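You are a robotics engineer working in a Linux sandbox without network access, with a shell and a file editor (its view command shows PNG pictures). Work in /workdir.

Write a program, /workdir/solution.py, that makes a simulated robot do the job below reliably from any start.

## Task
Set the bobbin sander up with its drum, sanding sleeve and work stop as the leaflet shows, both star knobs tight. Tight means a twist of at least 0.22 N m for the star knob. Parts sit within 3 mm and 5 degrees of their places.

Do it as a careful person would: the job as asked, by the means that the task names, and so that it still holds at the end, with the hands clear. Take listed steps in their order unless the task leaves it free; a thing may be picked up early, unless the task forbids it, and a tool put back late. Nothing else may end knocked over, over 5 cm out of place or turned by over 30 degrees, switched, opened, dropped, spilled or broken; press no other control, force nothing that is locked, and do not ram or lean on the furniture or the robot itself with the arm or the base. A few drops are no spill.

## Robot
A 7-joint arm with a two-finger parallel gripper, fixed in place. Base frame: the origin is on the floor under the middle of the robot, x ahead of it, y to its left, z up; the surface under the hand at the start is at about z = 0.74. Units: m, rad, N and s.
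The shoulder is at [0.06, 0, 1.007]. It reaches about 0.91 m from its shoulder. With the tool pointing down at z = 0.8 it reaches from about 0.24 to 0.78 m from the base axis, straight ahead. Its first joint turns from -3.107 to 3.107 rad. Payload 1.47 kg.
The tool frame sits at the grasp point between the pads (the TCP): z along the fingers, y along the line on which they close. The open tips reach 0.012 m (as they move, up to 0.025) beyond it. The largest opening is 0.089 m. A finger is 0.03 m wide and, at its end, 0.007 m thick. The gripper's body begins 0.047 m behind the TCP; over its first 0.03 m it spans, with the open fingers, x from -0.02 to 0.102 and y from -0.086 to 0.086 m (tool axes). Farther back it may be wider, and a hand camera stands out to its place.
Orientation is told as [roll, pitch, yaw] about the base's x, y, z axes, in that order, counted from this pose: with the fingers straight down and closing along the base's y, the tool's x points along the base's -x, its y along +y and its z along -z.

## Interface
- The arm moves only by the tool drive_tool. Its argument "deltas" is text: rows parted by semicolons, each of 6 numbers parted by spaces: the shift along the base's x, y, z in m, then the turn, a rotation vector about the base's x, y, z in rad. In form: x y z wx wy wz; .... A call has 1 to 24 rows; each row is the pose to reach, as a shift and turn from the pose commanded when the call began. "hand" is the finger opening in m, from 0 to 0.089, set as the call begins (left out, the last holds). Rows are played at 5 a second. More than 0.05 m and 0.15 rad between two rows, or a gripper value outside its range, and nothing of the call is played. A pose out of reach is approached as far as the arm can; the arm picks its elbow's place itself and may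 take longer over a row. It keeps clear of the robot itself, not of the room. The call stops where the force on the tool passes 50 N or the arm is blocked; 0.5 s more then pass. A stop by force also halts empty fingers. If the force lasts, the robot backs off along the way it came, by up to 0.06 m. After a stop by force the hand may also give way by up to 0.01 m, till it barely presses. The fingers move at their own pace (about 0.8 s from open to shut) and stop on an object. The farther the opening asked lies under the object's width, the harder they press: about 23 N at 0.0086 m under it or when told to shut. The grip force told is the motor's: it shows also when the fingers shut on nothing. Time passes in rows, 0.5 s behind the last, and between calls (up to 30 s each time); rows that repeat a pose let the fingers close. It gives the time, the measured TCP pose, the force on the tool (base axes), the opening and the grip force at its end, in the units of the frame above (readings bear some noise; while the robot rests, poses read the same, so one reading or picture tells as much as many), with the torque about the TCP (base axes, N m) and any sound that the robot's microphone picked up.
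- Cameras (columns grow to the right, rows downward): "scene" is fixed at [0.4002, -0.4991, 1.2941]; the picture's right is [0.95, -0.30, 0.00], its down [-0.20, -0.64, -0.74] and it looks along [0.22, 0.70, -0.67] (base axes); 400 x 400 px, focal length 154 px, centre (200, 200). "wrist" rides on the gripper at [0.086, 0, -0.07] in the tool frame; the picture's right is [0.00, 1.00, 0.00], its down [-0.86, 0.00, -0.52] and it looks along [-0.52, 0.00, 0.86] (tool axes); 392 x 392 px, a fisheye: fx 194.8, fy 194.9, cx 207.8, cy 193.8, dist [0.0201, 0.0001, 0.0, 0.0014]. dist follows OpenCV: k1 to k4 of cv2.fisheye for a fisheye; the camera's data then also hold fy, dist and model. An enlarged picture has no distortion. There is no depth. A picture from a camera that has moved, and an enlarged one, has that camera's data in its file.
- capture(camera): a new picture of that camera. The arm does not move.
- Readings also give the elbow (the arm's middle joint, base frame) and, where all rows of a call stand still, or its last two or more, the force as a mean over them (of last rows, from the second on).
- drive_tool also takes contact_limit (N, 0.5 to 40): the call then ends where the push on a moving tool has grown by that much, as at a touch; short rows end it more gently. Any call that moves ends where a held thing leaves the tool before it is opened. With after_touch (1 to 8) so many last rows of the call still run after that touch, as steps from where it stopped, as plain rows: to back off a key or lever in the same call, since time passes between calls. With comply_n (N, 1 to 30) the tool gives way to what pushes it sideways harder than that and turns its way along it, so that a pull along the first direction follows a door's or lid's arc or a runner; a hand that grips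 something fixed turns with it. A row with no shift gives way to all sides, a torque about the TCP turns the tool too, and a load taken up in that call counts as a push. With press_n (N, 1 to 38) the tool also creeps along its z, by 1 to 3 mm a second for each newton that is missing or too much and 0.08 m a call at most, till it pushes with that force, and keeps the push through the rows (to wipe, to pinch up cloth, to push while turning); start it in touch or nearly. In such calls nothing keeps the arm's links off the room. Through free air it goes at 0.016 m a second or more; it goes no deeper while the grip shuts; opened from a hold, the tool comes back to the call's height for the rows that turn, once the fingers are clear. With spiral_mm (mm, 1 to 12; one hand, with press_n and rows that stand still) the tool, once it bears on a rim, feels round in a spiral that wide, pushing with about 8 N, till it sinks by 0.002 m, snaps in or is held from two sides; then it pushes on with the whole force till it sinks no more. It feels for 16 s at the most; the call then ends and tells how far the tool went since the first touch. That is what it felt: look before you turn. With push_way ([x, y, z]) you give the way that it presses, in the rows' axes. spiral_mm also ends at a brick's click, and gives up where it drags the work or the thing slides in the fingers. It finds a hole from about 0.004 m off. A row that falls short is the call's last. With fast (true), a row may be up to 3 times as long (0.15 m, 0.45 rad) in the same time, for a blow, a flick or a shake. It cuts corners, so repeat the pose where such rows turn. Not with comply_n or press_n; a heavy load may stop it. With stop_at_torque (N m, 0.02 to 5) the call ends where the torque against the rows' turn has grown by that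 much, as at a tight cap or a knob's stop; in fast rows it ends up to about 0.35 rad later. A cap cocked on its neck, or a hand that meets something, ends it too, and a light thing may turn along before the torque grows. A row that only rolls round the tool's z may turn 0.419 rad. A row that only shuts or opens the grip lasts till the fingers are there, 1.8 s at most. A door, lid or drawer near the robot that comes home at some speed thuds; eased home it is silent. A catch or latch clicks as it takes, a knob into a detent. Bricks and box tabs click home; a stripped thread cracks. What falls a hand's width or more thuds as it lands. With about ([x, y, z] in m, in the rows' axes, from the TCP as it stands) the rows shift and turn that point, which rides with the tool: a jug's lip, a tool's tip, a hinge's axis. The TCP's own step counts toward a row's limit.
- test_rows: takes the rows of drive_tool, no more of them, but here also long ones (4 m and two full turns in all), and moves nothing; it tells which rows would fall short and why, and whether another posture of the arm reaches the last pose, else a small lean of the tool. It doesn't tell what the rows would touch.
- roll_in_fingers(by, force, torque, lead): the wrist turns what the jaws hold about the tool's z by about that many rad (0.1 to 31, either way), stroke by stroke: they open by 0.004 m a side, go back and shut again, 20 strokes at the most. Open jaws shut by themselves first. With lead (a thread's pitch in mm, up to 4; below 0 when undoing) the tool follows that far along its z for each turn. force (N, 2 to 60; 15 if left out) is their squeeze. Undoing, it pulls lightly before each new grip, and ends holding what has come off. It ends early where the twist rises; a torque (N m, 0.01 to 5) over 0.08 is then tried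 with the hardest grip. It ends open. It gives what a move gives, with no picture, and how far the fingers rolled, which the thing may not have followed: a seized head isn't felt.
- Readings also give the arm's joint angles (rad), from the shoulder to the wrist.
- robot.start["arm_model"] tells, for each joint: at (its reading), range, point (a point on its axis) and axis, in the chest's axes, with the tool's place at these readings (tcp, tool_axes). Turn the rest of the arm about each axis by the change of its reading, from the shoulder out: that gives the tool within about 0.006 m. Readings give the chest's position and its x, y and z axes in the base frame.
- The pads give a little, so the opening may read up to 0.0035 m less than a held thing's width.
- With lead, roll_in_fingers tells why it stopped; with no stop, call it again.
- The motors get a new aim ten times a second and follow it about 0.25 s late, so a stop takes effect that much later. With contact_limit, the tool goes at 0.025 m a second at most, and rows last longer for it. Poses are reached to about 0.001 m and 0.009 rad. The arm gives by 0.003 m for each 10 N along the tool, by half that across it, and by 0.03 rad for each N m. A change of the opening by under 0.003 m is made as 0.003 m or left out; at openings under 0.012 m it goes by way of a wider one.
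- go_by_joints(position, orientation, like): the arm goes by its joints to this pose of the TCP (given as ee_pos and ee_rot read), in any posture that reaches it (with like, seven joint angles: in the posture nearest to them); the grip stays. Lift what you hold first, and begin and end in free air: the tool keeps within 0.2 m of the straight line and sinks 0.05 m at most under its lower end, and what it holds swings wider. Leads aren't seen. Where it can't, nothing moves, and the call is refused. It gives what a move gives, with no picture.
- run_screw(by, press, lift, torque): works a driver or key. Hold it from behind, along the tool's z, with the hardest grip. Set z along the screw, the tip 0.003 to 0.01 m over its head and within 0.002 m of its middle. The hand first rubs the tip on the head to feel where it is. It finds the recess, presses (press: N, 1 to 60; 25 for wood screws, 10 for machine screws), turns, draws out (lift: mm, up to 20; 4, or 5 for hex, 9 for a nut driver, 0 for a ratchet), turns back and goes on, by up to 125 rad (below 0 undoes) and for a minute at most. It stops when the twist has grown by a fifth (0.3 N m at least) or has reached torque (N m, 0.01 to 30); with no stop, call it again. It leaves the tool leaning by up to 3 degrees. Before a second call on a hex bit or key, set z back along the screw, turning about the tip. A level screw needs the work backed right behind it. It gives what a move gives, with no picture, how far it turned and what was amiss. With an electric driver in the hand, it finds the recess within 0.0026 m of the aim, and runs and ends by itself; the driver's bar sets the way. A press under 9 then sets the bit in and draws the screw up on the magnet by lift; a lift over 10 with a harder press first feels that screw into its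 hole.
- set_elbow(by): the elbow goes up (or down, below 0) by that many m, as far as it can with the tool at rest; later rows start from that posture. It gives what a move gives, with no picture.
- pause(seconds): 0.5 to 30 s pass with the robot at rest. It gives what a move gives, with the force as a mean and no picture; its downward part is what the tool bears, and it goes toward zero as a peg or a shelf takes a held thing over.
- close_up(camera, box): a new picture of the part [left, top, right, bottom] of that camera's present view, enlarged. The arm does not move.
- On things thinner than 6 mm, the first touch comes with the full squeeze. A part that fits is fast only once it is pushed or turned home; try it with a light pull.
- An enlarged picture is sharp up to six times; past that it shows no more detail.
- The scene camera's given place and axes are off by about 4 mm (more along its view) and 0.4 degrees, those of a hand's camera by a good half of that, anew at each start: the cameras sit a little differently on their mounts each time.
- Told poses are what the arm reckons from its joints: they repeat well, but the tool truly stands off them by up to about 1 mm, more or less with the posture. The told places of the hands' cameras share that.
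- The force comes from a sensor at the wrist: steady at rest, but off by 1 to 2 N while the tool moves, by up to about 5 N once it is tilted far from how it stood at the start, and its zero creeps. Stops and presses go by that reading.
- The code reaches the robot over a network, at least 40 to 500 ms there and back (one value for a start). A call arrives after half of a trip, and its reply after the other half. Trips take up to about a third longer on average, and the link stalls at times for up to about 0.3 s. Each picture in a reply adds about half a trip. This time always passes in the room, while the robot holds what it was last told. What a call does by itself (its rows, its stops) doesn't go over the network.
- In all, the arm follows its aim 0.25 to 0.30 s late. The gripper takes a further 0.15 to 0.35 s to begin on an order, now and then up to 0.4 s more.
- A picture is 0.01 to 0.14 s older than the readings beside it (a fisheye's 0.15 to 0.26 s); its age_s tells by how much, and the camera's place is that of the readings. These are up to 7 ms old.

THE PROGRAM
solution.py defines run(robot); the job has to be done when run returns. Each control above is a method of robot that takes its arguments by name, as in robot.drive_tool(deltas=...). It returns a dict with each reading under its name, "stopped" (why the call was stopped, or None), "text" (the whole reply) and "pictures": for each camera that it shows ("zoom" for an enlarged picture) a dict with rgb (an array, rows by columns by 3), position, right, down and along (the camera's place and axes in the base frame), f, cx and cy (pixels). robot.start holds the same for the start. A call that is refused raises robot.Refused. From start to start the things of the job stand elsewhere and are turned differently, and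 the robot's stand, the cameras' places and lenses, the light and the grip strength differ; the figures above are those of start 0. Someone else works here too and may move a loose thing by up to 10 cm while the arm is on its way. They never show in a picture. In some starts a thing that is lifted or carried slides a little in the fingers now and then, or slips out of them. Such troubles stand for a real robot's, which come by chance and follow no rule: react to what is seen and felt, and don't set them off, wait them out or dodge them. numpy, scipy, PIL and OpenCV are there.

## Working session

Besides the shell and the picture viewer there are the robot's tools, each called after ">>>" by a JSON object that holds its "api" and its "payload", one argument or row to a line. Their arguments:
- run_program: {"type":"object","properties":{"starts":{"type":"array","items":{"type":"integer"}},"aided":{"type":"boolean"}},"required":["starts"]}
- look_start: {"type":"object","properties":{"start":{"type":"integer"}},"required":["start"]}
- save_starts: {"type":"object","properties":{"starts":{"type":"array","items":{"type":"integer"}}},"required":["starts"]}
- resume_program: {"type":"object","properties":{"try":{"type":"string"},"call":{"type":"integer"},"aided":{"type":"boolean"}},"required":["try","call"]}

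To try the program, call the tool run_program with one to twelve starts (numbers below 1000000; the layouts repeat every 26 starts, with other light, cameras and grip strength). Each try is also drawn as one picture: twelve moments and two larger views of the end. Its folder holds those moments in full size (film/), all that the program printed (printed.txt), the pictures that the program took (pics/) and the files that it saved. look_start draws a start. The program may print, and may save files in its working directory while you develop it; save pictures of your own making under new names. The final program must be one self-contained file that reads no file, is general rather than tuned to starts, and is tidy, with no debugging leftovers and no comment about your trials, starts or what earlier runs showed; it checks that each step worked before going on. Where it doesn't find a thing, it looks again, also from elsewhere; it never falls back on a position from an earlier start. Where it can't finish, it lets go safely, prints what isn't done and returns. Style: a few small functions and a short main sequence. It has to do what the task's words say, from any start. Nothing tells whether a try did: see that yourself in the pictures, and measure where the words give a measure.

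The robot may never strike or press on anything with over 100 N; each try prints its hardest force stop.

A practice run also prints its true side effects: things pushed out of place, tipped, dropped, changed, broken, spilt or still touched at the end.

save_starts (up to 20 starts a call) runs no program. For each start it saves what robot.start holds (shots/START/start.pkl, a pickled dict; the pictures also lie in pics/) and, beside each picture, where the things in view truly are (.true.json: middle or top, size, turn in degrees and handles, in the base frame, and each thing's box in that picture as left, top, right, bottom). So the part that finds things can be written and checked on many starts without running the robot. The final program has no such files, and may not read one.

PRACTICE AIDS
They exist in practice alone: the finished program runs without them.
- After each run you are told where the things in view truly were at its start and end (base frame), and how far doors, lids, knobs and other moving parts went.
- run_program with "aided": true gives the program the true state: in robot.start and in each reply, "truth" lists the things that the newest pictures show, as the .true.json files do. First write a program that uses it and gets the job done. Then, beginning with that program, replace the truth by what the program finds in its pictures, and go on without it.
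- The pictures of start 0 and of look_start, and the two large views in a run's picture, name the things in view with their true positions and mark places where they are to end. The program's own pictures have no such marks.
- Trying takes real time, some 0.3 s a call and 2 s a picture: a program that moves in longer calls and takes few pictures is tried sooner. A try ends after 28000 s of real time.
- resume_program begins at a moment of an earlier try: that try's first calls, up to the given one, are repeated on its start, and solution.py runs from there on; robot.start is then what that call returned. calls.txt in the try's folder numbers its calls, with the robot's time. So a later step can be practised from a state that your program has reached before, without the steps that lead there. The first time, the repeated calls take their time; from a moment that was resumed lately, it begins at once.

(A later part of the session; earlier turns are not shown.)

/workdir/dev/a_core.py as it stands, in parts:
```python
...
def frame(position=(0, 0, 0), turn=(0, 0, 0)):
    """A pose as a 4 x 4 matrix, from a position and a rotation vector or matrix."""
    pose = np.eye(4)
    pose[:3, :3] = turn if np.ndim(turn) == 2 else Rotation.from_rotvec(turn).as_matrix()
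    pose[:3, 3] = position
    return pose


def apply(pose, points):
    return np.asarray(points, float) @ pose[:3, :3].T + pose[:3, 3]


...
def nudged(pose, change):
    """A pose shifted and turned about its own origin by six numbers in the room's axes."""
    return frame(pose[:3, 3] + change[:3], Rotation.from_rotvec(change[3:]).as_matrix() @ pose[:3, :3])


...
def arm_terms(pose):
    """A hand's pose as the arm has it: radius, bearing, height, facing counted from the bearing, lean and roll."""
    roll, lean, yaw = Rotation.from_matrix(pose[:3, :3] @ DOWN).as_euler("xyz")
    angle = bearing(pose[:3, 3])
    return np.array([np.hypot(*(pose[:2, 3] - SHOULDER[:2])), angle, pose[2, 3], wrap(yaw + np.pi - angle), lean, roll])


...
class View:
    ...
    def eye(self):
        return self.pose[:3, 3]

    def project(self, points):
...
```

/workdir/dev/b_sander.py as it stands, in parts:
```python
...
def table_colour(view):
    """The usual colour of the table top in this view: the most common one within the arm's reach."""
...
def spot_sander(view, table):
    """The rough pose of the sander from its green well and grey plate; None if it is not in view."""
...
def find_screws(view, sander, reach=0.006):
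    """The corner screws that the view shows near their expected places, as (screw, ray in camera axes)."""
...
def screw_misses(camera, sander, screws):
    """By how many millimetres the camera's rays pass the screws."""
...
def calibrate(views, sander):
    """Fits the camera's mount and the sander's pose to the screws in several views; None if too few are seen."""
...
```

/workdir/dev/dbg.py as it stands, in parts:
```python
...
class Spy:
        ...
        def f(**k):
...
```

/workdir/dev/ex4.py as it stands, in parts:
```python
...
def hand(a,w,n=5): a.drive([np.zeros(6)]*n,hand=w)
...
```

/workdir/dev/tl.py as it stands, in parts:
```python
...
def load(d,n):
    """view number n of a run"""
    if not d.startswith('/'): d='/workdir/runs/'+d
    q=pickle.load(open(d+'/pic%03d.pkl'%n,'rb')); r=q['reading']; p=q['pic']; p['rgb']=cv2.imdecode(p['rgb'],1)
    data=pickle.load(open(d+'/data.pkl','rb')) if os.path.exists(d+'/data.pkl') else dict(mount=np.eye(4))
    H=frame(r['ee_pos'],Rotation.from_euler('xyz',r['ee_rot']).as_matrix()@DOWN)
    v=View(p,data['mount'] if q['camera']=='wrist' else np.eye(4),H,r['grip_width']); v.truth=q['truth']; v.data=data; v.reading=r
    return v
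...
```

```bash
cd /workdir; cat > /tmp/cal.py <<'E'
exec(open('/workdir/dev/tl.py').read())
import sys
for r in sys.argv[1:]:
    r=os.path.basename(r)
    ns=sorted(int(f[-7:-4]) for f in glob.glob(f'/workdir/runs/{r}/pic*.pkl'))[:7]
    vs=[load(r,n) for n in ns]
    data=vs[0].data
    for v in vs: v.pose=v.told.copy()
    S0=spot_sander(vs[0],table_colour(vs[0]))
    fit=calibrate(vs[1:],S0)
    mount,S=fit
    tr=[t for t in vs[0].truth if 'sander' in t['name'] and 'sleeve' not in t['name']]
    print(r,'rough',S0[:3,3]*1000,'S',S[:3,3]*1000,'mount',mount[:3,3]*1000,np.degrees(Rotation.from_matrix(mount[:3,:3]).as_rotvec()),[t['centre'] for t in tr])
    out=[]
    for v in vs[1:]:
        v.pose=v.told@mount
        sc=find_screws(v,S,0.004)
        out.append([round(float(np.linalg.norm(m)),2) for m in np.reshape(screw_misses(v.pose,S,sc),(-1,3))])
    print('   ',out)
E
python3 /tmp/cal.py runs/020_*
```

```text
020_start10 rough [384. 538. 766.] S [384.68 542.11 765.45] mount [ 1.94  0.84 -2.44] [ 0.18 -0.01  0.14] []
    [[0.81, 0.06, 0.12], [0.23, 0.58, 0.22, 0.21], [0.17, 0.18, 0.38, 0.21], [0.55, 0.6, 0.28, 0.32], [0.26, 0.17, 0.47, 0.5], [0.18, 0.47, 0.31, 0.4]]
020_start12 rough [608.  62. 766.] S [607.49  58.49 770.43] mount [ 1.02  3.06 -4.72] [-0.03  0.17  0.08] []
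    [[0.09, 0.11], [0.28, 0.77, 0.64, 0.22], [0.55, 0.83, 0.28, 0.36], [0.88, 0.82, 0.42, 0.32], [0.84, 0.26, 0.44, 0.41], [0.52, 0.52, 0.25, 0.5]]
020_start13 rough [557. 108. 766.] S [555.26 109.63 765.  ] mount [-0.28  1.5   0.42] [-0.01 -0.14 -0.22] []
    [[0.46, 0.35, 0.1], [0.47, 0.27, 0.55, 0.11], [0.49, 0.24, 0.35, 0.42], [0.07, 0.15, 0.36, 0.1], [0.35, 0.24, 0.4, 0.28], [0.12, 0.46, 0.17, 0.15]]
020_start14 rough [602.  12. 766.] S [604.04  10.02 764.61] mount [-0.18  0.67 -0.58] [ 0.03  0.1  -0.26] []
    [[0.4, 0.78], [0.52, 0.75, 0.61, 0.34], [0.3, 0.03, 0.07, 0.45], [0.28, 0.88, 0.41, 0.35], [0.33, 0.38, 0.17, 0.36], [0.26, 0.63, 0.27, 0.32]]
020_start15 rough [458.4 535.2 766. ] S [457.1  541.75 765.46] mount [ 0.84  2.53 -4.2 ] [ 0.26 -0.1  -0.05] []
    [[0.9, 0.21, 0.21], [0.16, 0.38, 0.26, 0.31], [0.44, 0.1, 0.33, 0.44], [0.71, 0.66, 0.36, 0.05], [0.3, 0.51, 0.46, 0.3], [0.12, 0.32, 0.2, 0.5]]
020_start7 rough [554. 114. 766.] S [555.09 110.37 766.43] mount [ 1.47  0.03 -0.23] [-0.    0.07  0.11] []
    [[0.35, 0.19, 0.42], [0.07, 0.29, 0.4, 0.03], [0.17, 0.08, 0.16, 0.4], [0.86, 0.58, 0.48, 0.06], [0.32, 0.67, 0.24, 0.35], [0.39, 0.5, 0.22, 0.19]]
020_start8 rough [602. -42. 766.] S [605.24 -40.17 765.23] mount [ 0.65 -0.25  2.64] [ 0.43 -0.18 -0.04] []
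    [[0.09, 0.14], [0.34, 0.39, 0.59, 0.17], [0.95, 0.38, 0.1, 0.43], [0.5, 0.54, 0.53, 0.22], [0.3, 0.41, 0.09, 0.52], [0.61, 0.4, 0.31, 0.27]]
020_start9 rough [554. 106. 766.] S [553.99 109.9  764.74] mount [-3.   -1.65  3.11] [ 0.18  0.05 -0.16] []
    [[0.48, 0.15, 0.09], [0.71, 0.2, 0.69, 0.21], [0.31, 0.14, 0.44, 0.34], [0.24, 0.51, 0.63, 0.18], [0.29, 0.59, 0.39, 0.58], [0.28, 0.24, 0.1, 0.09]]
```

```bash
cd /workdir; cat > /tmp/cal2.py <<'E'
exec(open('/workdir/dev/tl.py').read())
import sys
def calib(views, sander, mode):
    mount, rough = np.eye(4), sander
    for reach in (0.012, 0.004):
        for view in views:
            view.pose = view.told @ mount
        sightings = [(view, find_screws(view, sander, reach)) for view in views]
        def unpack(x):
            return frame(x[:3], x[3:6]), nudged(rough, np.r_[x[6:8], x[8] if mode==0 else -0.0005, 0, 0, x[9]])
        def misses(x):
            seen = [screw_misses(view.told @ unpack(x)[0], unpack(x)[1], screws) for view, screws in sightings]
            return np.r_[np.concatenate(seen) / (0.2 if mode<2 else 0.5), x[:3] / 0.003, x[3:6] / 0.008, x[8] / 0.001]
        fit = least_squares(misses, np.zeros(10), x_scale=0.001, loss="soft_l1")
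        mount, sander = unpack(fit.x)
    return mount, sander, fit.cost
for r in sys.argv[1:]:
    r=os.path.basename(r)
    ns=sorted(int(f[-7:-4]) for f in glob.glob(f'/workdir/runs/{r}/pic*.pkl'))
    vs=[load(r,n) for n in ns[:7]]
    tr=[t['centre'] for n in ns[-30:] for t in load(r,n).truth or [] if t['name']=='throat ring'][-1]
    for v in vs: v.pose=v.told.copy()
    S0=spot_sander(vs[0],table_colour(vs[0]))
    s=r
    for mode in (0,1,2):
        mount,S,c=calib(vs[1:],S0,mode)
        s+=f" | {np.round((S[:3,3]-[tr[0],tr[1],0.766])*1000,1)} m{np.round(mount[:3,3]*1000,1)} {c:.0f}"
    print(s)
E
python3 /tmp/cal2.py runs/020_* runs/016_*
```

```text
020_start10 | [-0.3  1.1 -0.6] m[ 1.9  0.8 -2.4] 27 | [-0.3  1.1 -0.5] m[ 1.9  0.9 -2.5] 27 | [-0.3  1.1 -0.5] m[ 2.   0.8 -2.5] 6
020_start12 | [ 2.5 -1.5  4.4] m[ 1.   3.1 -4.7] 48 | [ 2.6 -1.5 -0.5] m[ 0.9  0.6 -0.5] 85 | [ 2.6 -1.5 -0.5] m[ 0.9  0.6 -0.6] 25
020_start13 | [ 0.3 -0.4 -1. ] m[-0.3  1.5  0.4] 22 | [ 0.2 -0.4 -0.5] m[-0.2  1.8  0. ] 23 | [ 0.2 -0.4 -0.5] m[-0.2  1.7  0. ] 5
020_start14 | [-1.   0.  -1.4] m[-0.2  0.7 -0.6] 36 | [-1.   0.  -0.5] m[-0.   1.  -1.3] 38 | [-1.   0.  -0.5] m[-0.1  1.  -1.3] 9
020_start15 | [ 1.1  0.8 -0.5] m[ 0.8  2.5 -4.2] 32 | [ 1.1  0.7 -0.5] m[ 0.8  2.5 -4.2] 32 | [ 1.1  0.8 -0.5] m[ 0.9  2.4 -4.2] 8
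020_start7 | [0.1 0.4 0.4] m[ 1.5  0.  -0.2] 26 | [ 0.1  0.3 -0.5] m[ 1.3 -0.5  0.5] 30 | [ 0.2  0.3 -0.5] m[ 1.2 -0.5  0.5] 7
020_start8 | [ 0.2 -0.2 -0.8] m[ 0.7 -0.2  2.6] 31 | [ 0.2 -0.2 -0.5] m[ 0.6 -0.2  2.4] 31 | [ 0.2 -0.2 -0.5] m[ 0.6 -0.3  2.4] 8
020_start9 | [-1.  -0.1 -1.3] m[-3.  -1.6  3.1] 30 | [-1.1 -0.1 -0.5] m[-2.8 -1.3  2.5] 33 | [-1.1 -0.1 -0.5] m[-2.6 -1.3  2.5] 8
016_start2 | [-0.3 -0.1 -1.3] m[ 0.8 -2.3 -3.5] 23 | [-0.3 -0.1 -0.5] m[ 0.9 -2.  -4.1] 26 | [-0.3 -0.  -0.5] m[ 0.9 -1.9 -4.1] 6
016_start3 | [-0.3 -0.1 -1.5] m[ 0.9 -1.9  4.4] 25 | [-0.3 -0.1 -0.5] m[ 0.9 -1.4  3.6] 29 | [-0.3 -0.1 -0.5] m[ 0.9 -1.5  3.6] 7
016_start5 | [-0.3  0.8 -1.5] m[ 1.7 -0.1 -2.5] 29 | [-0.3  0.8 -0.5] m[ 1.9  0.3 -3.4] 34 | [-0.4  0.8 -0.5] m[ 1.9  0.3 -3.4] 8
016_start6 | [-0.2  0.8  0.1] m[-1.4  0.7 -7.5] 35 | [-0.1  0.8 -0.5] m[-1.2  0.4 -7. ] 36 | [-0.2  0.8 -0.5] m[-1.3  0.6 -7. ] 10
```

```bash
cd /workdir; for r in runs/020_*; do echo $r $(grep -m1 '^S ' $r/log.txt | cut -c1-26) $(grep -m1 "contact_limit': 8" $r/log.txt | sed 's/ T=.*w=/ w=/; s/ J=\[[^]]*\]//' | cut -c40-200); done; dev/sm 020_start12 | grep -v colour | cut -c1-180 | head -60; python3 -c "
import pickle
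for s in (0,9,12,13,14):
    d=pickle.load(open(f'/workdir/shots/{s}/start.pkl','rb')); print(s,d['chest position'],d['chest axes'],d['ee_pos'],d['pictures']['wrist']['f'])
"
```

```text
runs/020_start10 S [0.3847 0.5421 0.7654] 4 14} t=262.4 p=[0.3931, 0.5796, 0.7927] r=[0.0, 0.799, 2.757] F=[0.9, 0.3, 2.6] w=0.0 g=22.0
runs/020_start12 S [0.6075 0.0585 0.7704] - 14} t=250.5 p=[0.6411, 0.0757, 0.7983] r=[-0.005, 0.804, 1.882] F=[-1.5, 0.5, 0.6] w=0.0 g=18.5 stopped in row 14: CONTACT
runs/020_start13 S [0.5553 0.1096 0.765 ] 0 14} t=206.6 p=[0.5897, 0.1281, 0.7931] r=[-0.002, 0.799, 1.906] F=[1.4, 0.1, 6.6] w=0.0 g=21.6
runs/020_start14 S [0.604 0.01 0.7646] - 14} t=395.1 p=[0.6409, 0.021, 0.7928] r=[-0.007, 0.801, 1.679] F=[-0.4, 0.8, 4.6] w=0.0 g=22.4
runs/020_start15 S [0.4571 0.5418 0.7655] 4 14} t=222.0 p=[0.4903, 0.5599, 0.7925] r=[0.007, 0.796, -0.892] F=[0.7, 1.2, 2.8] w=0.0 g=21.3
runs/020_start7 S [0.5551 0.1104 0.7664] - 14} t=201.8 p=[0.5709, 0.1453, 0.7943] r=[-0.005, 0.799, 2.548] F=[-0.2, 0.5, 4.5] w=0.0 g=22.2
runs/020_start8 S [ 0.6052 -0.0402 0.7652 14} t=210.9 p=[0.6362, -0.0177, 0.7936] r=[-0.004, 0.799, 2.033] F=[-0.7, -0.7, 5.3] w=0.0 g=20.1
runs/020_start9 S [0.554 0.1099 0.7647] 0 14} t=231.4 p=[0.5917, 0.1003, 0.7934] r=[0.007, 0.798, -1.658] F=[0.4, -0.3, 5.4] w=0.0 g=21.9
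STEP lower washer
    held washer @54 [0.6083 0.0589 0.8882] q=0.67 tilt=[ 0.  -0.3] off=[0.9 0.  5.2] rot=[0.3 0.2 0. ] | [0.609, 0.061, 0.89] tilt 1 yaw -120.0 err=[-0.7 -2.1 -1.8]
    line_up 5.09 0.008 [-4.1152  1.7828 -0.2152]
    held washer @59 [0.6037 0.0599 0.8828] q=0.77 tilt=[-0.4 -0.2] off=[ 0.3 -0.1  0.9] rot=[-0.1 -0.4  0. ] | [0.604, 0.062, 0.884] tilt 1 yaw -119.0 err=[-0.3 -2.1 -1.2]
    line_up 4.03 0.007 [0. 0. 0.]
    held washer @63 [0.6072 0.0585 0.8823] q=0.76 tilt=[0.3 0.1] off=[ 0.3  0.1 -0.4] rot=[0.1 0.3 0. ] | [0.607, 0.061, 0.884] tilt 0 yaw -119.0 err=[ 0.2 -2.5 -1.7]
    line_up 4.24 0.006 [-4.0647  1.9073 -0.225 ]
    held washer @67 [0.6038 0.06   0.8825] q=0.77 tilt=[-0.2  0.2] off=[-0.3  0.2  0.4] rot=[-0.2 -0.5 -0. ] | [0.604, 0.062, 0.883] tilt 0 yaw -119.0 err=[-0.2 -2.  -0.5]
    line_up 0.52 0.005 [-4.1022  1.8314 -0.2301]
  #68 drive {'cl': 4, 'n': 11} t=114.6 p=[0.5996, 0.0611, 0.8652] r=[0.007, 0.702, -3.138] w=0.0536 g=22.4 stopped in row 4: CONTACT
    left 76.0 try 0 [-0.6 -0.2 -0.8]
  #69 drive {'cl': 4, 'n': 8} t=115.7 p=[0.5997, 0.061, 0.8652] r=[0.007, 0.7, -3.138] w=0.0536 g=22.2 stopped in row 1: CONTACT
    left 76.0 try 0 [-1.1  0.  -0.5]
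  #71 drive {'cl': 4, 'n': 8} t=118.6 p=[0.5997, 0.0586, 0.8521] r=[0.004, 0.697, 3.133] w=0.0536 g=22.2 stopped in row 3: CONTACT
    left 62.9 try 1 [ 0.3 -1.5 -2.1]
  #72 drive {'cl': 4, 'n': 7} t=120.2 p=[0.5997, 0.0584, 0.839] r=[-0.004, 0.693, 3.135] w=0.0536 g=23.2 stopped in row 3: CONTACT
    left 49.8 try 0 [-0.6 -2.9 -1.1]
  #73 drive {'cl': 4, 'n': 5} t=122.1 p=[0.6, 0.0586, 0.8188] r=[0.002, 0.689, 3.136] w=0.0536 g=22.6 stopped in row 3: CONTACT
    left 29.6 try 0 [-0.6 -2.8 -2. ]
  #74 drive {'cl': 4, 'n': 3} t=123.4 p=[0.5999, 0.0585, 0.814] r=[0.003, 0.689, 3.135] w=0.0536 g=22.5 stopped in row 2: CONTACT
    left 24.8 try 0 [-0.5 -2.6 -2.3]
  #75 drive {'cl': 4, 'n': 3} t=124.6 p=[0.5998, 0.0584, 0.812] r=[0.002, 0.695, 3.134] w=0.0536 g=22.6 stopped in row 2: CONTACT
    left 22.8 try 0 [-1.1 -2.4 -1.6]
  #77 drive {'cl': 4, 'n': 3} t=126.9 p=[0.6001, 0.0586, 0.8118] r=[0.007, 0.692, 3.14] w=0.0536 g=22.2 stopped in row 2: CONTACT
    left 22.6 try 1 [-0.8 -1.2 -2. ]
  #79 drive {'cl': 4, 'n': 3} t=129.6 p=[0.5999, 0.0581, 0.8047] r=[0.002, 0.693, 3.133] w=0.0536 g=22.5 stopped in row 3: CONTACT
    left 15.5 try 2 [ 0.2 -1.8 -1.3]
  #80 drive {'cl': 4, 'n': 2} t=130.7 p=[0.5996, 0.0579, 0.8036] r=[0.005, 0.697, -3.138] w=0.0536 g=22.4 stopped in row 2: CONTACT
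    left 14.4 try 0 [ 1.5 -3.  -2.1]
  #82 drive {'cl': 4, 'n': 2} t=132.9 p=[0.5999, 0.0581, 0.8049] r=[-0.002, 0.698, 3.136] w=0.0536 g=21.8 stopped in row 1: CONTACT
    left 15.7 try 1 [-0.3 -0.8 -2. ]
  #84 drive {'cl': 4, 'n': 2} t=135.3 p=[0.5996, 0.0582, 0.8039] r=[0.007, 0.701, 3.142] w=0.0536 g=22.5 stopped in row 2: CONTACT
    left 14.7 try 2 [-0.6 -0.3 -1.6]
  #86 drive {'cl': 4, 'n': 2} t=138.0 p=[0.5999, 0.0581, 0.7959] r=[0.004, 0.696, 3.137] w=0.0536 g=22.5 stopped in row 2: CONTACT
    left 6.7 try 3 [-0.8 -0.8 -1.5]
  #87 drive {'cl': 4, 'n': 1} t=139.3 p=[0.5996, 0.0582, 0.79] r=[0.007, 0.696, 3.131] w=0.0536 g=21.9 stopped in row 1: CONTACT
    left 0.8 try 0 [ 0.8 -1.5 -2.3]
    lowered washer @90 [0.604  0.0583 0.777 ] q=0.00 tilt=[-0.1  0.2] | [0.605, 0.061, 0.779] tilt 0 yaw -120.0 err=[-1.  -2.7 -2. ]
    check washer @98 [0.6058 0.0581 0.7546] q=0.60 tilt=[-0.1 -0. ] off=[-2.1  0.6 -2.9] rot=[ 0.  -0.1 -0. ] | [0.605, 0.061, 0.753] tilt 0 yaw -113.0 err=[ 0.8 -2.9  1.6]
STEP throat ring
    held throat ring @119 [0.6082 0.0594 0.8827] q=1.00 tilt=[ 0.1 -1.2] off=[ 0.2  0.7 -0.5] rot=[ 1.1  0.5 -0. ] | [0.608, 0.059, 0.881] tilt 0 yaw -141.0 err=[0.2 0.4 1.7]
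    line_up 2.49 0.021 [-1.7347  0.6324 -0.0207]
    held throat ring @124 [0.6064 0.059  0.8836] q=0.99 tilt=[-0.1 -0.5] off=[0.  0.1 0.3] rot=[ 0.3  0.1 -0. ] | [0.606, 0.059, 0.882] tilt 1 yaw -141.0 err=[0.4 0.  1.6]
    line_up 0.82 0.009 [-1.9205  0.7059 -0.0213]
    held throat ring @128 [0.6052 0.0594 0.8839] q=1.00 tilt=[0.2 0.2] off=[-0.1 -0.3  0. ] rot=[0.1 0.1 0. ] | [0.605, 0.06, 0.882] tilt 2 yaw -141.0 err=[ 0.2 -0.6  1.9]
    line_up 0.24 0.004 [-2.181   0.7171 -0.0239]
    left -0.6 try 0 [-0.9  0.4 -0.9]
    held throat ring @132 [0.6047 0.0589 0.7838] q=0.86 tilt=[-0.1  0.7] off=[-0.   0.5 -0.2] rot=[-0.4 -0.4 -0. ] | [0.604, 0.058, 0.781] tilt 1 yaw -141.0 err=[0.7 0.9 2.8]
    line_up 0.32 0.012 [-2.4638  0.4801 -0.0661]
    left 0.5 try 0 [-0.9  0.7 -1. ]
    lowered throat ring @136 [0.6057 0.0606 0.7735] q=0.00 tilt=[-0.1 -0.5] | [0.605, 0.059, 0.771] tilt 1 yaw -141.0 err=[0.7 1.6 2.5]
    check throat ring @143 [0.6051 0.0579 0.7615] q=0.87 tilt=[0.1 0. ] off=[-0.4 -0.1  1. ] rot=[-0.   0.1 -0. ] | [0.605, 0.06, 0.762] tilt 0 yaw -141.0 err=[ 0.1 -2.1 -0.5]
  #148 drive {'cl': 8, 'n': 14} t=250.5 p=[0.6411, 0.0757, 0.7983] r=[-0.005, 0.804, 1.882] w=0.0 g=18.5 stopped in row 14: CONTACT
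    check throat ring @154 [0.6072 0.0562 0.7658] q=0.88 tilt=[0.  0.1] off=[-0.7  0.5  0.4] rot=[-0.1  0.   0. ] | [0.605, 0.06, 0.762] tilt 0 yaw -141.0 err=[ 2.2 -3.8  3.8]
STEP rubber drum
    held rubber drum @172 [0.6096 0.0585 0.9281] q=0.86 tilt=[ 0.5 -0.4] off=[2.2 0.3 3.5] rot=[ 0.1  0.5 -0. ] | [0.609, 0.062, 0.924] tilt 1 yaw 169.0 err=[ 0.6 -3.5  4.1]
    line_up 3.16 0.014 [ 0.1937 -2.4397 -0.7641]
    held rubber drum @177 [0.6077 0.0559 0.9241] q=0.86 tilt=[ 0.3 -0.1] off=[ 0.1 -0.2  0.2] rot=[-0.  0.  0.] | [0.607, 0.059, 0.92] tilt 1 yaw 168.0 err=[ 0.7 -3.1  4.1]
    line_up 0.3 0.005 [ 0.0192 -2.348  -0.4519]
    left 0.0 try 0 [-0.7  1.1 -0.3]
0 [-0.0001, 0.0002, 1.0069] [[1.0, 0.0004, 0.0], [-0.0004, 1.0, 0.0], [0.0, 0.0, 1.0]] [0.3846, -0.1066, 1.1213] 194.8
9 [-0.0001, -0.0001, 1.0069] [[1.0, 0.0, 0.0], [0.0, 1.0, 0.0], [0.0, 0.0, 1.0]] [0.3915, 0.0039, 1.0498] 194.8
12 [0.0001, -0.0, 1.0068] [[1.0, 0.0004, 0.0], [-0.0004, 1.0, 0.0], [0.0, 0.0, 1.0]] [0.4191, -0.0301, 1.1179] 194.8
13 [-0.0001, 0.0001, 1.007] [[1.0, 0.0004, 0.0], [-0.0004, 1.0, 0.0], [0.0, 0.0, 1.0]] [0.3909, -0.0262, 1.1164] 194.8
14 [-0.0001, 0.0001, 1.0069] [[1.0, 0.0, 0.0], [0.0, 1.0, 0.0], [0.0, 0.0, 1.0]] [0.3757, -0.1091, 1.1214] 194.8
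```

```bash
cd /workdir; cat > /tmp/cal3.py <<'E'
exec(open('/workdir/dev/tl.py').read())
import sys
for r in sys.argv[1:]:
    r=os.path.basename(r)
    ns=sorted(int(f[-7:-4]) for f in glob.glob(f'/workdir/runs/{r}/pic*.pkl'))
    vs=[(n,load(r,n)) for n in ns]
    tr=[t['centre'] for n,v in vs[-30:] for t in v.truth or [] if t['name']=='throat ring'][-1]
    vs=[(n,v) for n,v in vs if v.dist is not None and np.linalg.norm(v.hand[:2,3]-tr[:2])<0.1]
    S=vs[0][1].data['S']
    obs=[]
    for n,v in vs:
        sc=find_screws(v,S,0.008)
        if len(sc)>=3: obs.append((n,v,[(s,v.project(apply(v.pose,ray))) for s,ray in sc]))
    f0,c0,d0=vs[0][1].focal.copy(),vs[0][1].centre.copy(),list(vs[0][1].dist)
    print(r,len(obs),f0,c0,d0)
    for mode in range(4):
        def res(x):
            out=[]
            for n,v,sc in obs:
                v.pose=v.told@frame(x[:3],x[3:6]); v.focal=f0*(1+x[10]*(mode in(1,2,3))); v.centre=c0+100*x[11:13]*(mode>=2); v.dist=[d0[0]+x[13]*(mode==3)]+d0[1:]
                T=nudged(S,np.r_[x[6:9],0,0,x[9]])
                for s,px in sc: out+=list(v.project(apply(T,s))-px)
            return np.r_[np.array(out)/0.2,x[10:]/0.1]
        fit=least_squares(res,np.zeros(14),x_scale=0.001,loss='soft_l1'); x=fit.x
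        print('  ',mode,'rms px %.2f'%(0.2*np.sqrt(np.mean(fit.fun**2))),'S',(S[:3,3]+x[6:9]-[tr[0],tr[1],0.766])*1000,'m',x[:3]*1000,np.degrees(x[3:6]),'f%',np.round(x[10]*100,2),'c',x[11:13]*100,'k',round(x[13],4))
E
python3 /tmp/cal3.py runs/020_start12 runs/020_start13 runs/020_start14 runs/020_start10 runs/016_start6
```

```text
020_start12 30 [194.8 194.9] [207.8 193.8] [np.float64(0.0201), np.float64(0.0001), np.float64(0.0), np.float64(0.0014)]
   0 rms px 0.98 S [ 2.9  -1.85  0.46] m [ 0.25  0.28 -2.31] [-0.26  0.47 -0.77] f% 0.0 c [0. 0.] k 0.0
   1 rms px 0.98 S [ 2.89 -1.85  0.48] m [ 0.25  0.36 -2.93] [-0.24  0.48 -0.8 ] f% 0.2 c [0. 0.] k 0.0
   2 rms px 0.98 S [ 2.87 -1.85  0.33] m [ 0.11  1.18 -2.71] [-0.69  0.37 -0.78] f% 0.17 c [-0.41  1.96] k 0.0
   3 rms px 0.98 S [ 2.88 -1.84  0.4 ] m [ 0.16  1.2  -3.42] [-0.7   0.41 -0.81] f% 0.22 c [-0.31  2.02] k 0.0031
020_start13 34 [194.8 194.9] [207.8 193.8] [np.float64(0.0201), np.float64(0.0001), np.float64(0.0), np.float64(0.0014)]
   0 rms px 0.17 S [ 0.29 -0.4  -1.28] m [-0.4   0.98  0.62] [-0.07 -0.18 -0.09] f% 0.0 c [0. 0.] k 0.0
   1 rms px 0.17 S [ 0.29 -0.4  -1.28] m [-0.4   0.99  0.25] [-0.07 -0.18 -0.1 ] f% 0.13 c [0. 0.] k 0.0
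   2 rms px 0.17 S [ 0.3  -0.4  -1.25] m [-0.24  0.68  0.3 ] [ 0.09 -0.11 -0.09] f% 0.11 c [ 0.33 -0.69] k 0.0
   3 rms px 0.17 S [ 0.31 -0.41 -1.2 ] m [-0.24  0.77 -0.35] [ 0.07 -0.11 -0.09] f% 0.21 c [ 0.34 -0.59] k 0.0023
020_start14 33 [194.8 194.9] [207.8 193.8] [np.float64(0.0201), np.float64(0.0001), np.float64(0.0), np.float64(0.0014)]
   0 rms px 0.21 S [-0.79 -0.09 -2.33] m [-0.55  0.77  0.6 ] [ 0.17  0.2  -0.4 ] f% 0.0 c [0. 0.] k 0.0
   1 rms px 0.21 S [-0.79 -0.09 -2.32] m [-0.56  0.78  0.46] [ 0.17  0.2  -0.39] f% 0.05 c [0. 0.] k 0.0
   2 rms px 0.21 S [-0.8  -0.1  -2.32] m [-0.38  0.79  0.51] [ 0.17  0.28 -0.39] f% 0.03 c [ 0.38 -0.  ] k 0.0
   3 rms px 0.21 S [-0.8  -0.09 -2.27] m [-0.41  0.91  0.11] [ 0.17  0.25 -0.37] f% 0.06 c [0.25 0.09] k 0.002
020_start10 35 [194.8 194.9] [207.8 193.8] [np.float64(0.0201), np.float64(0.0001), np.float64(0.0), np.float64(0.0014)]
   0 rms px 0.24 S [-0.24  1.13 -1.39] m [ 1.58  0.18 -1.89] [ 0.14 -0.01  0.31] f% 0.0 c [0. 0.] k 0.0
   1 rms px 0.24 S [-0.24  1.12 -1.39] m [ 1.57  0.19 -2.19] [ 0.14 -0.01  0.31] f% 0.11 c [0. 0.] k 0.0
   2 rms px 0.24 S [-0.25  1.14 -1.39] m [ 1.21  0.11 -2.17] [ 0.15 -0.14  0.29] f% 0.1 c [-0.66 -0.08] k 0.0
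   3 rms px 0.24 S [-0.24  1.14 -1.35] m [ 1.27  0.18 -2.65] [ 0.12 -0.16  0.31] f% 0.17 c [-0.66  0.06] k 0.0015
016_start6 32 [194.8 194.9] [207.8 193.8] [np.float64(0.0201), np.float64(0.0001), np.float64(0.0), np.float64(0.0014)]
   0 rms px 0.22 S [-0.24  0.76 -1.27] m [-1.22  1.23 -5.75] [ 0.01 -0.22 -0.18] f% 0.0 c [0. 0.] k 0.0
   1 rms px 0.21 S [-0.23  0.76 -1.41] m [-1.37  1.19 -2.94] [ 0.02 -0.2  -0.14] f% -0.89 c [0. 0.] k 0.0
   2 rms px 0.21 S [-0.25  0.79 -1.22] m [-2.43 -0.13 -1.84] [ 0.63 -0.57 -0.19] f% -1.27 c [-1.85 -2.76] k 0.0
   3 rms px 0.20 S [-0.25  0.8  -0.98] m [-2.76  0.1  -3.61] [ 0.59 -0.51 -0.36] f% -0.99 c [-2.02 -2.58] k 0.0047
```

```bash
cd /workdir; cat > /tmp/cal4.py <<'E'
exec(open('/workdir/dev/tl.py').read())
import sys
np.set_printoptions(precision=1,suppress=True,linewidth=200)
r=os.path.basename(sys.argv[1])
ns=sorted(int(f[-7:-4]) for f in glob.glob(f'/workdir/runs/{r}/pic*.pkl'))
vs=[(n,load(r,n)) for n in ns]
tr=[t['centre'] for n,v in vs[-30:] for t in v.truth or [] if t['name']=='throat ring'][-1]
vs=[(n,v) for n,v in vs if v.dist is not None and np.linalg.norm(v.hand[:2,3]-tr[:2])<0.1]
S=vs[0][1].data['S']
T=S.copy(); T[:3,3]=[tr[0],tr[1],0.765]
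for n,v in vs:
    sc=find_screws(v,S,0.008)
    if len(sc)<3: print(n,len(sc)); continue
    f=least_squares(lambda x:np.r_[screw_misses(v.pose,nudged(T,x),sc),x[3:5]*10],np.zeros(6),x_scale=0.001)
    print(n,len(sc),'S',f.x[:3]*1000,np.degrees(f.x[3:]),'pose',np.round(arm_terms(v.hand)[2:5],2).tolist(),np.array(v.reading['joint angles']),np.array(v.reading['wrist_force']))
E
python3 /tmp/cal4.py runs/020_start12
```

```text
8 2
11 4 S [ 2.5 -1.8  5.6] [ 0.1 -0.4  0.1] pose [0.96, 1.0, 0.0] [ 0.2  0.3 -0.2  1.7  0.   1.1 -1. ] [0.  0.1 0.1]
14 4 S [ 2.  -1.7  5.6] [-0.  -0.3  0.1] pose [0.96, 2.0, 0.0] [ 0.1  0.3 -0.   1.7  0.   1.1 -2. ] [-0.4 -0.1  0.2]
18 4 S [ 2.4 -1.9  5.4] [ 0.3 -0.4 -0. ] pose [0.96, 0.0, 0.0] [ 0.4  0.3 -0.3  1.7  0.1  1.1 -0.1] [-0.3  0.1  0. ]
21 4 S [ 2.1 -1.3  5.4] [ 0.  -0.3 -0.1] pose [0.96, -2.0, 0.0] [ 0.6  0.3 -0.5  1.7  0.2  1.1  1.9] [-0.4  0.  -0.2]
25 4 S [ 2.6 -1.3  5.1] [-0.  -0.2 -0. ] pose [0.96, -1.0, -0.0] [ 0.5  0.3 -0.4  1.7  0.1  1.1  0.9] [-0.4  0.1  0.1]
33 4 S [ 2.6 -1.1  4.6] [-0.3 -0.6 -0.1] pose [1.06, 0.0, 0.45] [ 0.6 -0.4 -0.4  2.3 -0.3  0.8  0.2] [-0.7  0.2 -0.6]
53 2
58 2
62 2
66 2
90 1
97 3 S [ 2.8 -2.5  5.4] [ 0.1 -0.5  0.1] pose [0.94, 0.0, 0.0] [ 0.1  0.3  0.   1.8 -0.   1.1  0. ] [0.  0.1 0.3]
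118 3 S [1.3 1.6 1.9] [-0.2  0.3 -0.2] pose [0.91, -0.52, 0.8] [ 1.6  0.6 -1.3  2.4  0.4 -0.   0.5] [-0.9  0.7 -0.9]
123 3 S [1.1 1.6 1.6] [-0.2  0.1 -0.2] pose [0.91, -0.5, 0.81] [ 1.6  0.6 -1.3  2.4  0.4 -0.   0.5] [-0.9  0.7 -1. ]
127 3 S [1.  1.7 1.9] [-0.4  0.2 -0.2] pose [0.91, -0.49, 0.81] [ 1.6  0.6 -1.3  2.4  0.4  0.   0.5] [-1.   0.7 -1.2]
131 3 S [1.  1.4 2.3] [ 0.   0.  -0.1] pose [0.81, -0.49, 0.81] [ 1.3  0.8 -0.9  2.4  0.4 -0.2  0.6] [-1.   0.5 -1. ]
136 2
142 4 S [ 0.2 -2.3 -0.6] [ 0.4 -0.1 -0.1] pose [0.93, -0.0, 0.0] [ 2.4 -0.5 -2.1  1.7 -0.5  1.2  0.3] [0.1 0.1 0.4]
153 3 S [ 2.8 -4.2  4.1] [-0.  -0.4 -0. ] pose [0.94, -0.0, 0.0] [-0.6  0.4  0.9  1.7 -0.3  1.1  0.2] [-0.1  0.3  0.5]
171 3 S [ 2.7 -3.7  4.3] [-0.3 -0.2 -0.1] pose [0.96, -0.45, -0.0] [-0.7  0.4  0.9  1.7 -0.4  1.2  0.7] [-0.1  0.5 -1.1]
176 3 S [ 2.6 -3.6  4.6] [-0.4 -0.2 -0.1] pose [0.96, -0.46, 0.01] [-0.7  0.4  0.9  1.7 -0.4  1.2  0.7] [-0.3  0.5 -1.3]
180 3 S [ 2.5 -3.4  4.4] [-0.6 -0.5 -0.1] pose [0.84, -0.46, 0.02] [-0.6  0.6  0.8  1.9 -0.5  0.9  0.8] [-0.1  0.8 -0.5]
186 3 S [ 2.7 -4.7  3.8] [ 0.  -0.5 -0. ] pose [0.94, -0.0, 0.0] [-0.7  0.5  1.   1.7 -0.4  1.2  0.3] [0.  0.5 0.2]
206 4 S [ 2.4 -3.8  3.9] [-0.5 -0.4 -0. ] pose [0.96, -0.11, 0.0] [-0.7  0.4  1.   1.7 -0.4  1.2  0.4] [-0.1  0.5 -0.1]
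211 4 S [ 2.5 -3.7  3.9] [-0.5 -0.3 -0.2] pose [0.96, -0.1, 0.0] [-0.7  0.4  1.   1.7 -0.4  1.2  0.4] [ 0.2  0.5 -0.5]
216 4 S [ 2.5 -3.9  4.5] [-0.3 -0.3 -0.1] pose [0.84, -0.11, 0.0] [-0.6  0.6  0.9  1.9 -0.5  0.9  0.5] [1.3 2.3 1. ]
222 3 S [ 2.8 -4.5  3.9] [ 0.1 -0.6 -0. ] pose [0.93, -0.0, 0.0] [-0.7  0.5  1.   1.7 -0.4  1.2  0.3] [-0.3  0.4  0.1]
246 2
250 2
255 2
261 4 S [ 1.8 -0.3  4. ] [ 0.5 -0.5  0. ] pose [0.94, 0.0, -0.0] [ 0.9  0.5 -1.   1.7  0.4  1.2 -0.3] [-0.4  0.5 -0.2]
282 4 S [ 2.3 -0.1  4.2] [ 0.3 -0.4  0.1] pose [0.92, -0.11, 0.0] [ 1.   0.5 -1.   1.8  0.5  1.1 -0.2] [-0.5  0.3 -0.1]
287 4 S [ 1.7 -0.2  4.1] [ 0.4 -0.3  0.1] pose [0.91, -0.11, 0.08] [ 1.   0.5 -1.1  1.9  0.5  1.  -0.2] [-0.4  0.3 -0.4]
295 4 S [1.7 0.3 4.1] [ 0.3 -0.4  0.1] pose [0.9, -0.11, 0.09] [ 1.   0.5 -1.   1.9  0.5  0.9 -0.2] [ 1.4 -1.5 -0.1]
301 3 S [ 2.3 -0.8  4. ] [ 0.7 -0.4  0.1] pose [0.94, -0.01, 0.01] [ 0.9  0.5 -1.   1.7  0.4  1.2 -0.3] [-0.3  0.2  0. ]
347 3 S [ 3.1 -2.5  5.3] [ 0.2 -0.5  0.1] pose [0.94, 0.0, 0.0] [ 0.1  0.3  0.1  1.8 -0.   1.1  0. ] [ 0.5 -0.5 -0.1]
361 4 S [ 2.6 -1.6  4.4] [-0.3 -0.9 -0.1] pose [1.06, -0.0, 0.45] [ 0.1 -0.4  0.   2.3  0.   0.8 -0. ] [ 0.3  0.  -0.5]
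385 3 S [3.6 1.8 4.7] [ 0.2 -0.6  0.1] pose [0.85, -0.29, 0.7] [ 0.9  0.5 -0.5  1.9  2.5 -0.2 -2. ] [-0.1 -0.3 -1.2]
413 3 S [ 3.1 -1.9  5.9] [-0.4 -0.   0.1] pose [0.93, 0.0, 0.0] [ 0.3  0.4  0.   1.7 -0.   1.1  0. ] [ 0.3 -0.7  0.2]
```

```bash
cd /workdir; python3 -c "
import pickle
d=pickle.load(open('/workdir/shots/12/start.pkl','rb')); print(d['arm_model']); print(d['joint angles'],d['ee_pos'],d['ee_rot'], list(d.keys()))
"
cat > /tmp/cal5.py <<'E'
exec(open('/workdir/dev/tl.py').read())
import sys
np.set_printoptions(precision=2,suppress=True,linewidth=200)
def joint_axes(model,angles,chest):
    T=frame(chest); out=[]
    for j,a in zip(model['joints'],angles):
        p,ax=np.array(j['point']),np.array(j['axis'])
        out.append((apply(T,p),T[:3,:3]@ax))
        T=T@frame(p)@frame(turn=ax*(a-j['at']))@frame(-p)
    return out,T
def error(axes,dq):
    E=np.eye(4)
    for (p,ax),d in zip(axes,dq): E=E@frame(p)@frame(turn=ax*d)@frame(-p)
    return E
if __name__=='__main__':
  for r in sys.argv[1:]:
    r=os.path.basename(r); st=pickle.load(open(f"/workdir/shots/{r.split('start')[1]}/start.pkl",'rb'))
    ns=sorted(int(f[-7:-4]) for f in glob.glob(f'/workdir/runs/{r}/pic*.pkl'))
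    vs=[(n,load(r,n)) for n in ns]
    tr=[t['centre'] for n,v in vs[-30:] for t in v.truth or [] if t['name']=='throat ring'][-1]
    vs=[(n,v) for n,v in vs if v.dist is not None and np.linalg.norm(v.hand[:2,3]-tr[:2])<0.1]
    S=vs[0][1].data['S']; obs=[]
    for n,v in vs:
        sc=find_screws(v,S,0.008)
        ax,T=joint_axes(st['arm_model'],v.reading['joint angles'],st['chest position'])
        if len(sc)>=2: obs.append((n,v,sc,ax))
    for mode in (0,1):
        def res(x):
            T=nudged(S,np.r_[x[6:9],0,0,x[9]])
            return np.r_[np.concatenate([screw_misses(error(ax,x[10:]*mode)@v.told@frame(x[:3],x[3:6]),T,sc) for n,v,sc,ax in obs])/0.2,x[10:]/0.01]
        fit=least_squares(res,np.zeros(17),x_scale=0.001,loss='soft_l1'); x=fit.x
        print(r,mode,'rms mm %.2f'%(0.2*np.sqrt(np.mean(fit.fun**2))),'S',(S[:3,3]+x[6:9]-[tr[0],tr[1],0.766])*1000,'m',x[:3]*1000,np.degrees(x[3:6]),'dq',np.degrees(x[10:]))
E
python3 /tmp/cal5.py runs/020_start12 runs/020_start13 runs/020_start14 runs/020_start10 runs/016_start6
```

```text
{'at': [-1.57149, -0.88104, 0.86149, 1.92964, 0.64333, 1.81724, 2.39477], 'range': [[-3.05433, 3.05433], [-2.02458, 2.05949], [-3.05433, 3.05433], [-0.05236, 3.15905], [-3.05433, 3.05433], [-1.65806, 3.10669], [-3.05433, 3.05433]], 'point': [[0.06, 0.0, 0.0], [0.06, 0.0, 0.0], [0.0602, 0.226, 0.1865], [0.1, 0.2042, 0.2128], [0.3639, 0.0231, 0.3573], [0.3639, 0.0231, 0.3573], [0.4194, -0.0293, 0.2605]], 'axis': [[0.0, 0.0, 1.0], [1.0, -0.0007, 0.0], [0.0006, 0.7714, 0.6364], [0.6516, 0.4825, -0.5854], [0.7101, -0.6594, 0.2469], [0.6814, 0.7319, -0.0051], [-0.0013, -0.0057, -1.0]], 'slides': [False, False, False, False, False, False, False], 'tcp': [0.4192, -0.0302, 0.1107], 'tool_axes': [[-1.0, 0.0028, 0.0012], [0.0028, 1.0, -0.0057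], [-0.0013, -0.0057, -1.0]]}
[-1.571, -0.881, 0.862, 1.93, 0.644, 1.817, 2.395] [0.4191, -0.0301, 1.1179] [-0.005, 0.002, -0.002] ['stopped', 'text', 't', 'ee_pos', 'ee_rot', 'wrist_force', 'ft_torque', 'grip_width', 'grip_force', 'joint angles', 'elbow', 'chest position', 'chest axes', 'pictures', 'arm_model']Traceback (most recent call last):
  File "/tmp/cal5.py", line 25, in <module>
    ax,T=joint_axes(st['arm_model'],v.reading['joint angles'],st['chest position'])
         ~~~~~~~~~~^^^^^^^^^^^^^^^^^^^^^^^^^^^^^^^^^^^^^^^^^^^^^^^^^^^^^^^^^^^^^^^^
  File "/tmp/cal5.py", line 6, in joint_axes
    for j,a in zip(model['joints'],angles):
                   ~~~~~^^^^^^^^^^
KeyError: 'joints'
```

```bash
cd /workdir; python3 - <<'E'
s=open('/tmp/cal5.py').read()
s=s.replace("for j,a in zip(model['joints'],angles):\n        p,ax=np.array(j['point']),np.array(j['axis'])","for p,ax,at,a in zip(np.array(model['point']),np.array(model['axis']),model['at'],angles):").replace("a-j['at']","a-at")
open('/tmp/cal5.py','w').write(s)
E
python3 /tmp/cal5.py runs/020_start12 runs/020_start13 runs/020_start14 runs/020_start10 runs/016_start6 runs/020_start7 runs/020_start8 runs/020_start15
```

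```text
020_start12 0 rms mm 1.18 S [ 2.93 -1.81  0.68] m [ 0.61 -0.57 -2.56] [-0.42  0.38 -0.63] dq [0. 0. 0. 0. 0. 0. 0.]
020_start12 1 rms mm 0.26 S [ 1.08 -1.16 -0.97] m [ 1.1   1.89 -3.69] [-0.2   0.13  0.11] dq [ 0.    0.35  0.06  0.16  0.07 -0.21  0.05]
020_start13 0 rms mm 0.22 S [ 0.3  -0.43 -1.25] m [-0.41  0.9   0.58] [-0.09 -0.17 -0.1 ] dq [0. 0. 0. 0. 0. 0. 0.]
020_start13 1 rms mm 0.22 S [ 0.32 -0.04 -1.33] m [-0.62  0.82  0.69] [-0.1  -0.11 -0.19] dq [-0.   -0.01  0.03  0.01  0.01 -0.02  0.11]
020_start14 0 rms mm 0.38 S [-0.76 -0.07 -1.85] m [-0.45  0.94  0.14] [ 0.16  0.17 -0.36] dq [0. 0. 0. 0. 0. 0. 0.]
020_start14 1 rms mm 0.37 S [ 0.14 -0.02 -1.46] m [-0.61  0.45  0.33] [ 0.07  0.2  -0.41] dq [-0.   -0.04  0.01 -0.02 -0.03 -0.09  0.14]
020_start10 0 rms mm 0.28 S [-0.24  1.1  -1.18] m [ 1.46  0.22 -2.08] [0.13 0.02 0.29] dq [0. 0. 0. 0. 0. 0. 0.]
020_start10 1 rms mm 0.18 S [ 0.95  0.12 -1.36] m [ 1.99  0.   -1.71] [ 0.12 -0.07  0.23] dq [-0.   -0.08 -0.09  0.08 -0.06 -0.01 -0.21]
016_start6 0 rms mm 0.27 S [-0.24  0.75 -0.62] m [-1.32  1.15 -6.4 ] [-0.07 -0.18 -0.23] dq [0. 0. 0. 0. 0. 0. 0.]
016_start6 1 rms mm 0.26 S [-0.61  0.75 -0.28] m [-1.4   1.08 -6.4 ] [-0.08 -0.17 -0.22] dq [ 0.   -0.08  0.01  0.06  0.02  0.01  0.05]
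020_start7 0 rms mm 0.27 S [ 0.34  0.07 -0.83] m [ 0.96 -1.18  0.92] [-0.11  0.14  0.11] dq [0. 0. 0. 0. 0. 0. 0.]
020_start7 1 rms mm 0.19 S [-0.27  0.26 -0.68] m [ 1.25 -0.21  0.23] [-0.03  0.09  0.18] dq [-0.    0.14  0.04 -0.07 -0.    0.06 -0.11]
020_start8 0 rms mm 0.24 S [ 0.21 -0.27 -1.06] m [ 0.62 -0.44  3.11] [ 0.43 -0.2  -0.  ] dq [0. 0. 0. 0. 0. 0. 0.]
020_start8 1 rms mm 0.24 S [ 0.32  0.08 -0.95] m [ 0.78 -0.49  3.11] [ 0.42 -0.26  0.1 ] dq [-0.   -0.01  0.03 -0.    0.    0.   -0.11]
020_start15 0 rms mm 0.25 S [ 1.14  0.68 -1.24] m [ 0.42  2.02 -3.38] [ 0.21 -0.04  0.01] dq [0. 0. 0. 0. 0. 0. 0.]
020_start15 1 rms mm 0.21 S [-0.11  0.54 -0.76] m [ 0.15  2.18 -3.24] [ 0.27  0.03 -0.09] dq [ 0.   -0.16  0.09  0.15 -0.02  0.07  0.15]
```

```bash
cd /workdir; cat > /tmp/cal6.py <<'E'
import sys
argv=sys.argv; __name__='x'
exec(open('/tmp/cal5.py').read())
for r in argv[1:]:
    r=os.path.basename(r); st=pickle.load(open(f"/workdir/shots/{r.split('start')[1]}/start.pkl",'rb'))
    ns=sorted(int(f[-7:-4]) for f in glob.glob(f'/workdir/runs/{r}/pic*.pkl'))
    vs=[(n,load(r,n)) for n in ns]
    tr=[t['centre'] for n,v in vs[-30:] for t in v.truth or [] if t['name']=='throat ring'][-1]
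    vs=[(n,v) for n,v in vs if v.dist is not None]
    S=vs[0][1].data['S']; obs=[]
    for i,(n,v) in enumerate(vs):
        sc=find_screws(v,S,0.008)
        ax,T=joint_axes(st['arm_model'],v.reading['joint angles'],st['chest position'])
        if len(sc)>=2: obs.append((i,v,sc,ax))
    S[2,3]=0.765
    s=r
    for mode,last in ((0,6),(1,6),(1,9),(1,999)):
        use=[o for o in obs if o[0]<=last and (last>6 or o[0]>0)]
        def res(x,obs):
            T=nudged(S,np.r_[x[6:8],0,0,0,x[9]])
            return np.concatenate([screw_misses(error(ax,x[10:]*mode)@v.told@frame(x[:3],x[3:6]),T,sc) for n,v,sc,ax in obs])
        fit=least_squares(lambda x:np.r_[res(x,use)/0.3,x[:3]/0.003,x[3:6]/0.008,x[10:]/0.002],np.zeros(17),x_scale=0.001,loss='soft_l1'); x=fit.x
        e=np.linalg.norm(res(x,obs).reshape(-1,3),axis=1)
        s+=f" | n{len(use)} 50/90% {np.median(e):.2f} {np.percentile(e,90):.2f} S{np.round((S[:2,3]+x[6:8]-tr[:2])*1000,1)}"
    print(s)
E
python3 /tmp/cal6.py runs/020_* runs/016_*
```

```text
020_start10 | n6 50/90% 0.47 1.00 S[-0.3  1.1] | n6 50/90% 0.42 0.93 S[0.3 0.5] | n10 50/90% 0.47 1.05 S[0.3 0.9] | n64 50/90% 0.31 0.70 S[0.7 0.4]
020_start12 | n6 50/90% 2.30 3.76 S[ 2.6 -1.5] | n6 50/90% 0.50 1.06 S[ 1.4 -1.7] | n10 50/90% 0.45 0.85 S[ 0.8 -1. ] | n55 50/90% 0.37 0.78 S[ 1.  -1.2]
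020_start13 | n6 50/90% 0.43 0.89 S[ 0.3 -0.4] | n6 50/90% 0.51 1.17 S[0.6 0.4] | n10 50/90% 0.42 0.98 S[ 0.2 -0.3] | n44 50/90% 0.31 0.67 S[ 0.7 -0.7]
020_start14 | n6 50/90% 0.65 1.40 S[-1.  0.] | n6 50/90% 0.52 1.00 S[0.7 0.2] | n10 50/90% 0.48 0.91 S[0.1 0. ] | n93 50/90% 0.33 0.74 S[0.4 0.1]
020_start15 | n6 50/90% 0.44 1.09 S[1.1 0.8] | n6 50/90% 0.41 0.94 S[-0.6  1.3] | n10 50/90% 0.44 0.92 S[-0.4  1.4] | n47 50/90% 0.27 0.73 S[0.1 0.6]
020_start7 | n6 50/90% 0.54 1.12 S[0.2 0.3] | n6 50/90% 0.58 1.23 S[-1.   0.5] | n10 50/90% 0.48 0.79 S[-1.1  0.4] | n52 50/90% 0.30 0.64 S[-0.7 -0.1]
020_start8 | n6 50/90% 0.40 0.85 S[ 0.2 -0.2] | n6 50/90% 0.47 1.11 S[0.3 0.2] | n10 50/90% 0.46 0.96 S[-0.2  0.1] | n52 50/90% 0.34 0.73 S[0.2 0. ]
020_start9 | n6 50/90% 0.96 1.82 S[-1.  -0.1] | n6 50/90% 0.67 1.26 S[-1.1  0.3] | n10 50/90% 0.57 1.35 S[-0.6 -0.3] | n188 50/90% 0.38 0.97 S[0.1 0.8]
016_start2 | n6 50/90% 0.40 0.99 S[-0.3 -0. ] | n6 50/90% 0.42 1.09 S[0.9 0.3] | n10 50/90% 0.42 0.97 S[ 0.5 -0.3] | n50 50/90% 0.31 0.70 S[ 0.7 -0.2]
016_start3 | n6 50/90% 0.42 0.99 S[-0.3 -0.1] | n6 50/90% 0.46 1.05 S[0.3 0.4] | n10 50/90% 0.40 0.93 S[-0. -0.] | n50 50/90% 0.30 0.66 S[-0.  -0.4]
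016_start5 | n6 50/90% 0.50 1.32 S[-0.3  0.8] | n6 50/90% 0.47 1.13 S[0.2 2. ] | n10 50/90% 0.45 0.88 S[-0.2  2.6] | n45 50/90% 0.33 0.77 S[0.3 2. ]
016_start6 | n6 50/90% 0.51 1.20 S[-0.1  0.8] | n6 50/90% 0.48 1.32 S[-0.7  1.7] | n10 50/90% 0.47 1.04 S[-0.7  1.4] | n68 50/90% 0.41 0.86 S[-1.1  1.1]
```

```bash
cd /workdir; grep -H "slipped\|left the tool" runs/*/log.txt | cut -c1-120 | sed 's/ t=.*//' | sort | uniq | head -40; cat runs/020_start14/calls.txt | head -5
```

```text
runs/009_start1/log.txt:  #191 drive {'n': 17}
runs/009_start1/log.txt:TROUBLE the arm stopped on its way: stopped in row 6: the held thing left the tool; the commande
runs/014_start3/log.txt:  #83 drive {'n': 20}
runs/014_start3/log.txt:TROUBLE the throat ring slipped out of the fingers
runs/015_start1/log.txt:  #226 drive {'n': 20}
runs/015_start1/log.txt:TROUBLE the star knob slipped out of the fingers
runs/015_start4/log.txt:  #138 drive {'n': 20}
runs/015_start4/log.txt:TROUBLE the rubber drum slipped out of the fingers
runs/016_start6/log.txt:  #81 drive {'n': 20}
runs/016_start6/log.txt:TROUBLE the washer slipped out of the fingers
runs/020_start10/log.txt:  #50 drive {'contact_limit': 10, 'n': 20}
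runs/020_start10/log.txt:TROUBLE the washer slipped out of the fingers
1 3.3 s go_by_joints
2 4.4 s pause
3 5.4 s pause
4 5.5 s capture
5 8.1 s drive_tool
```

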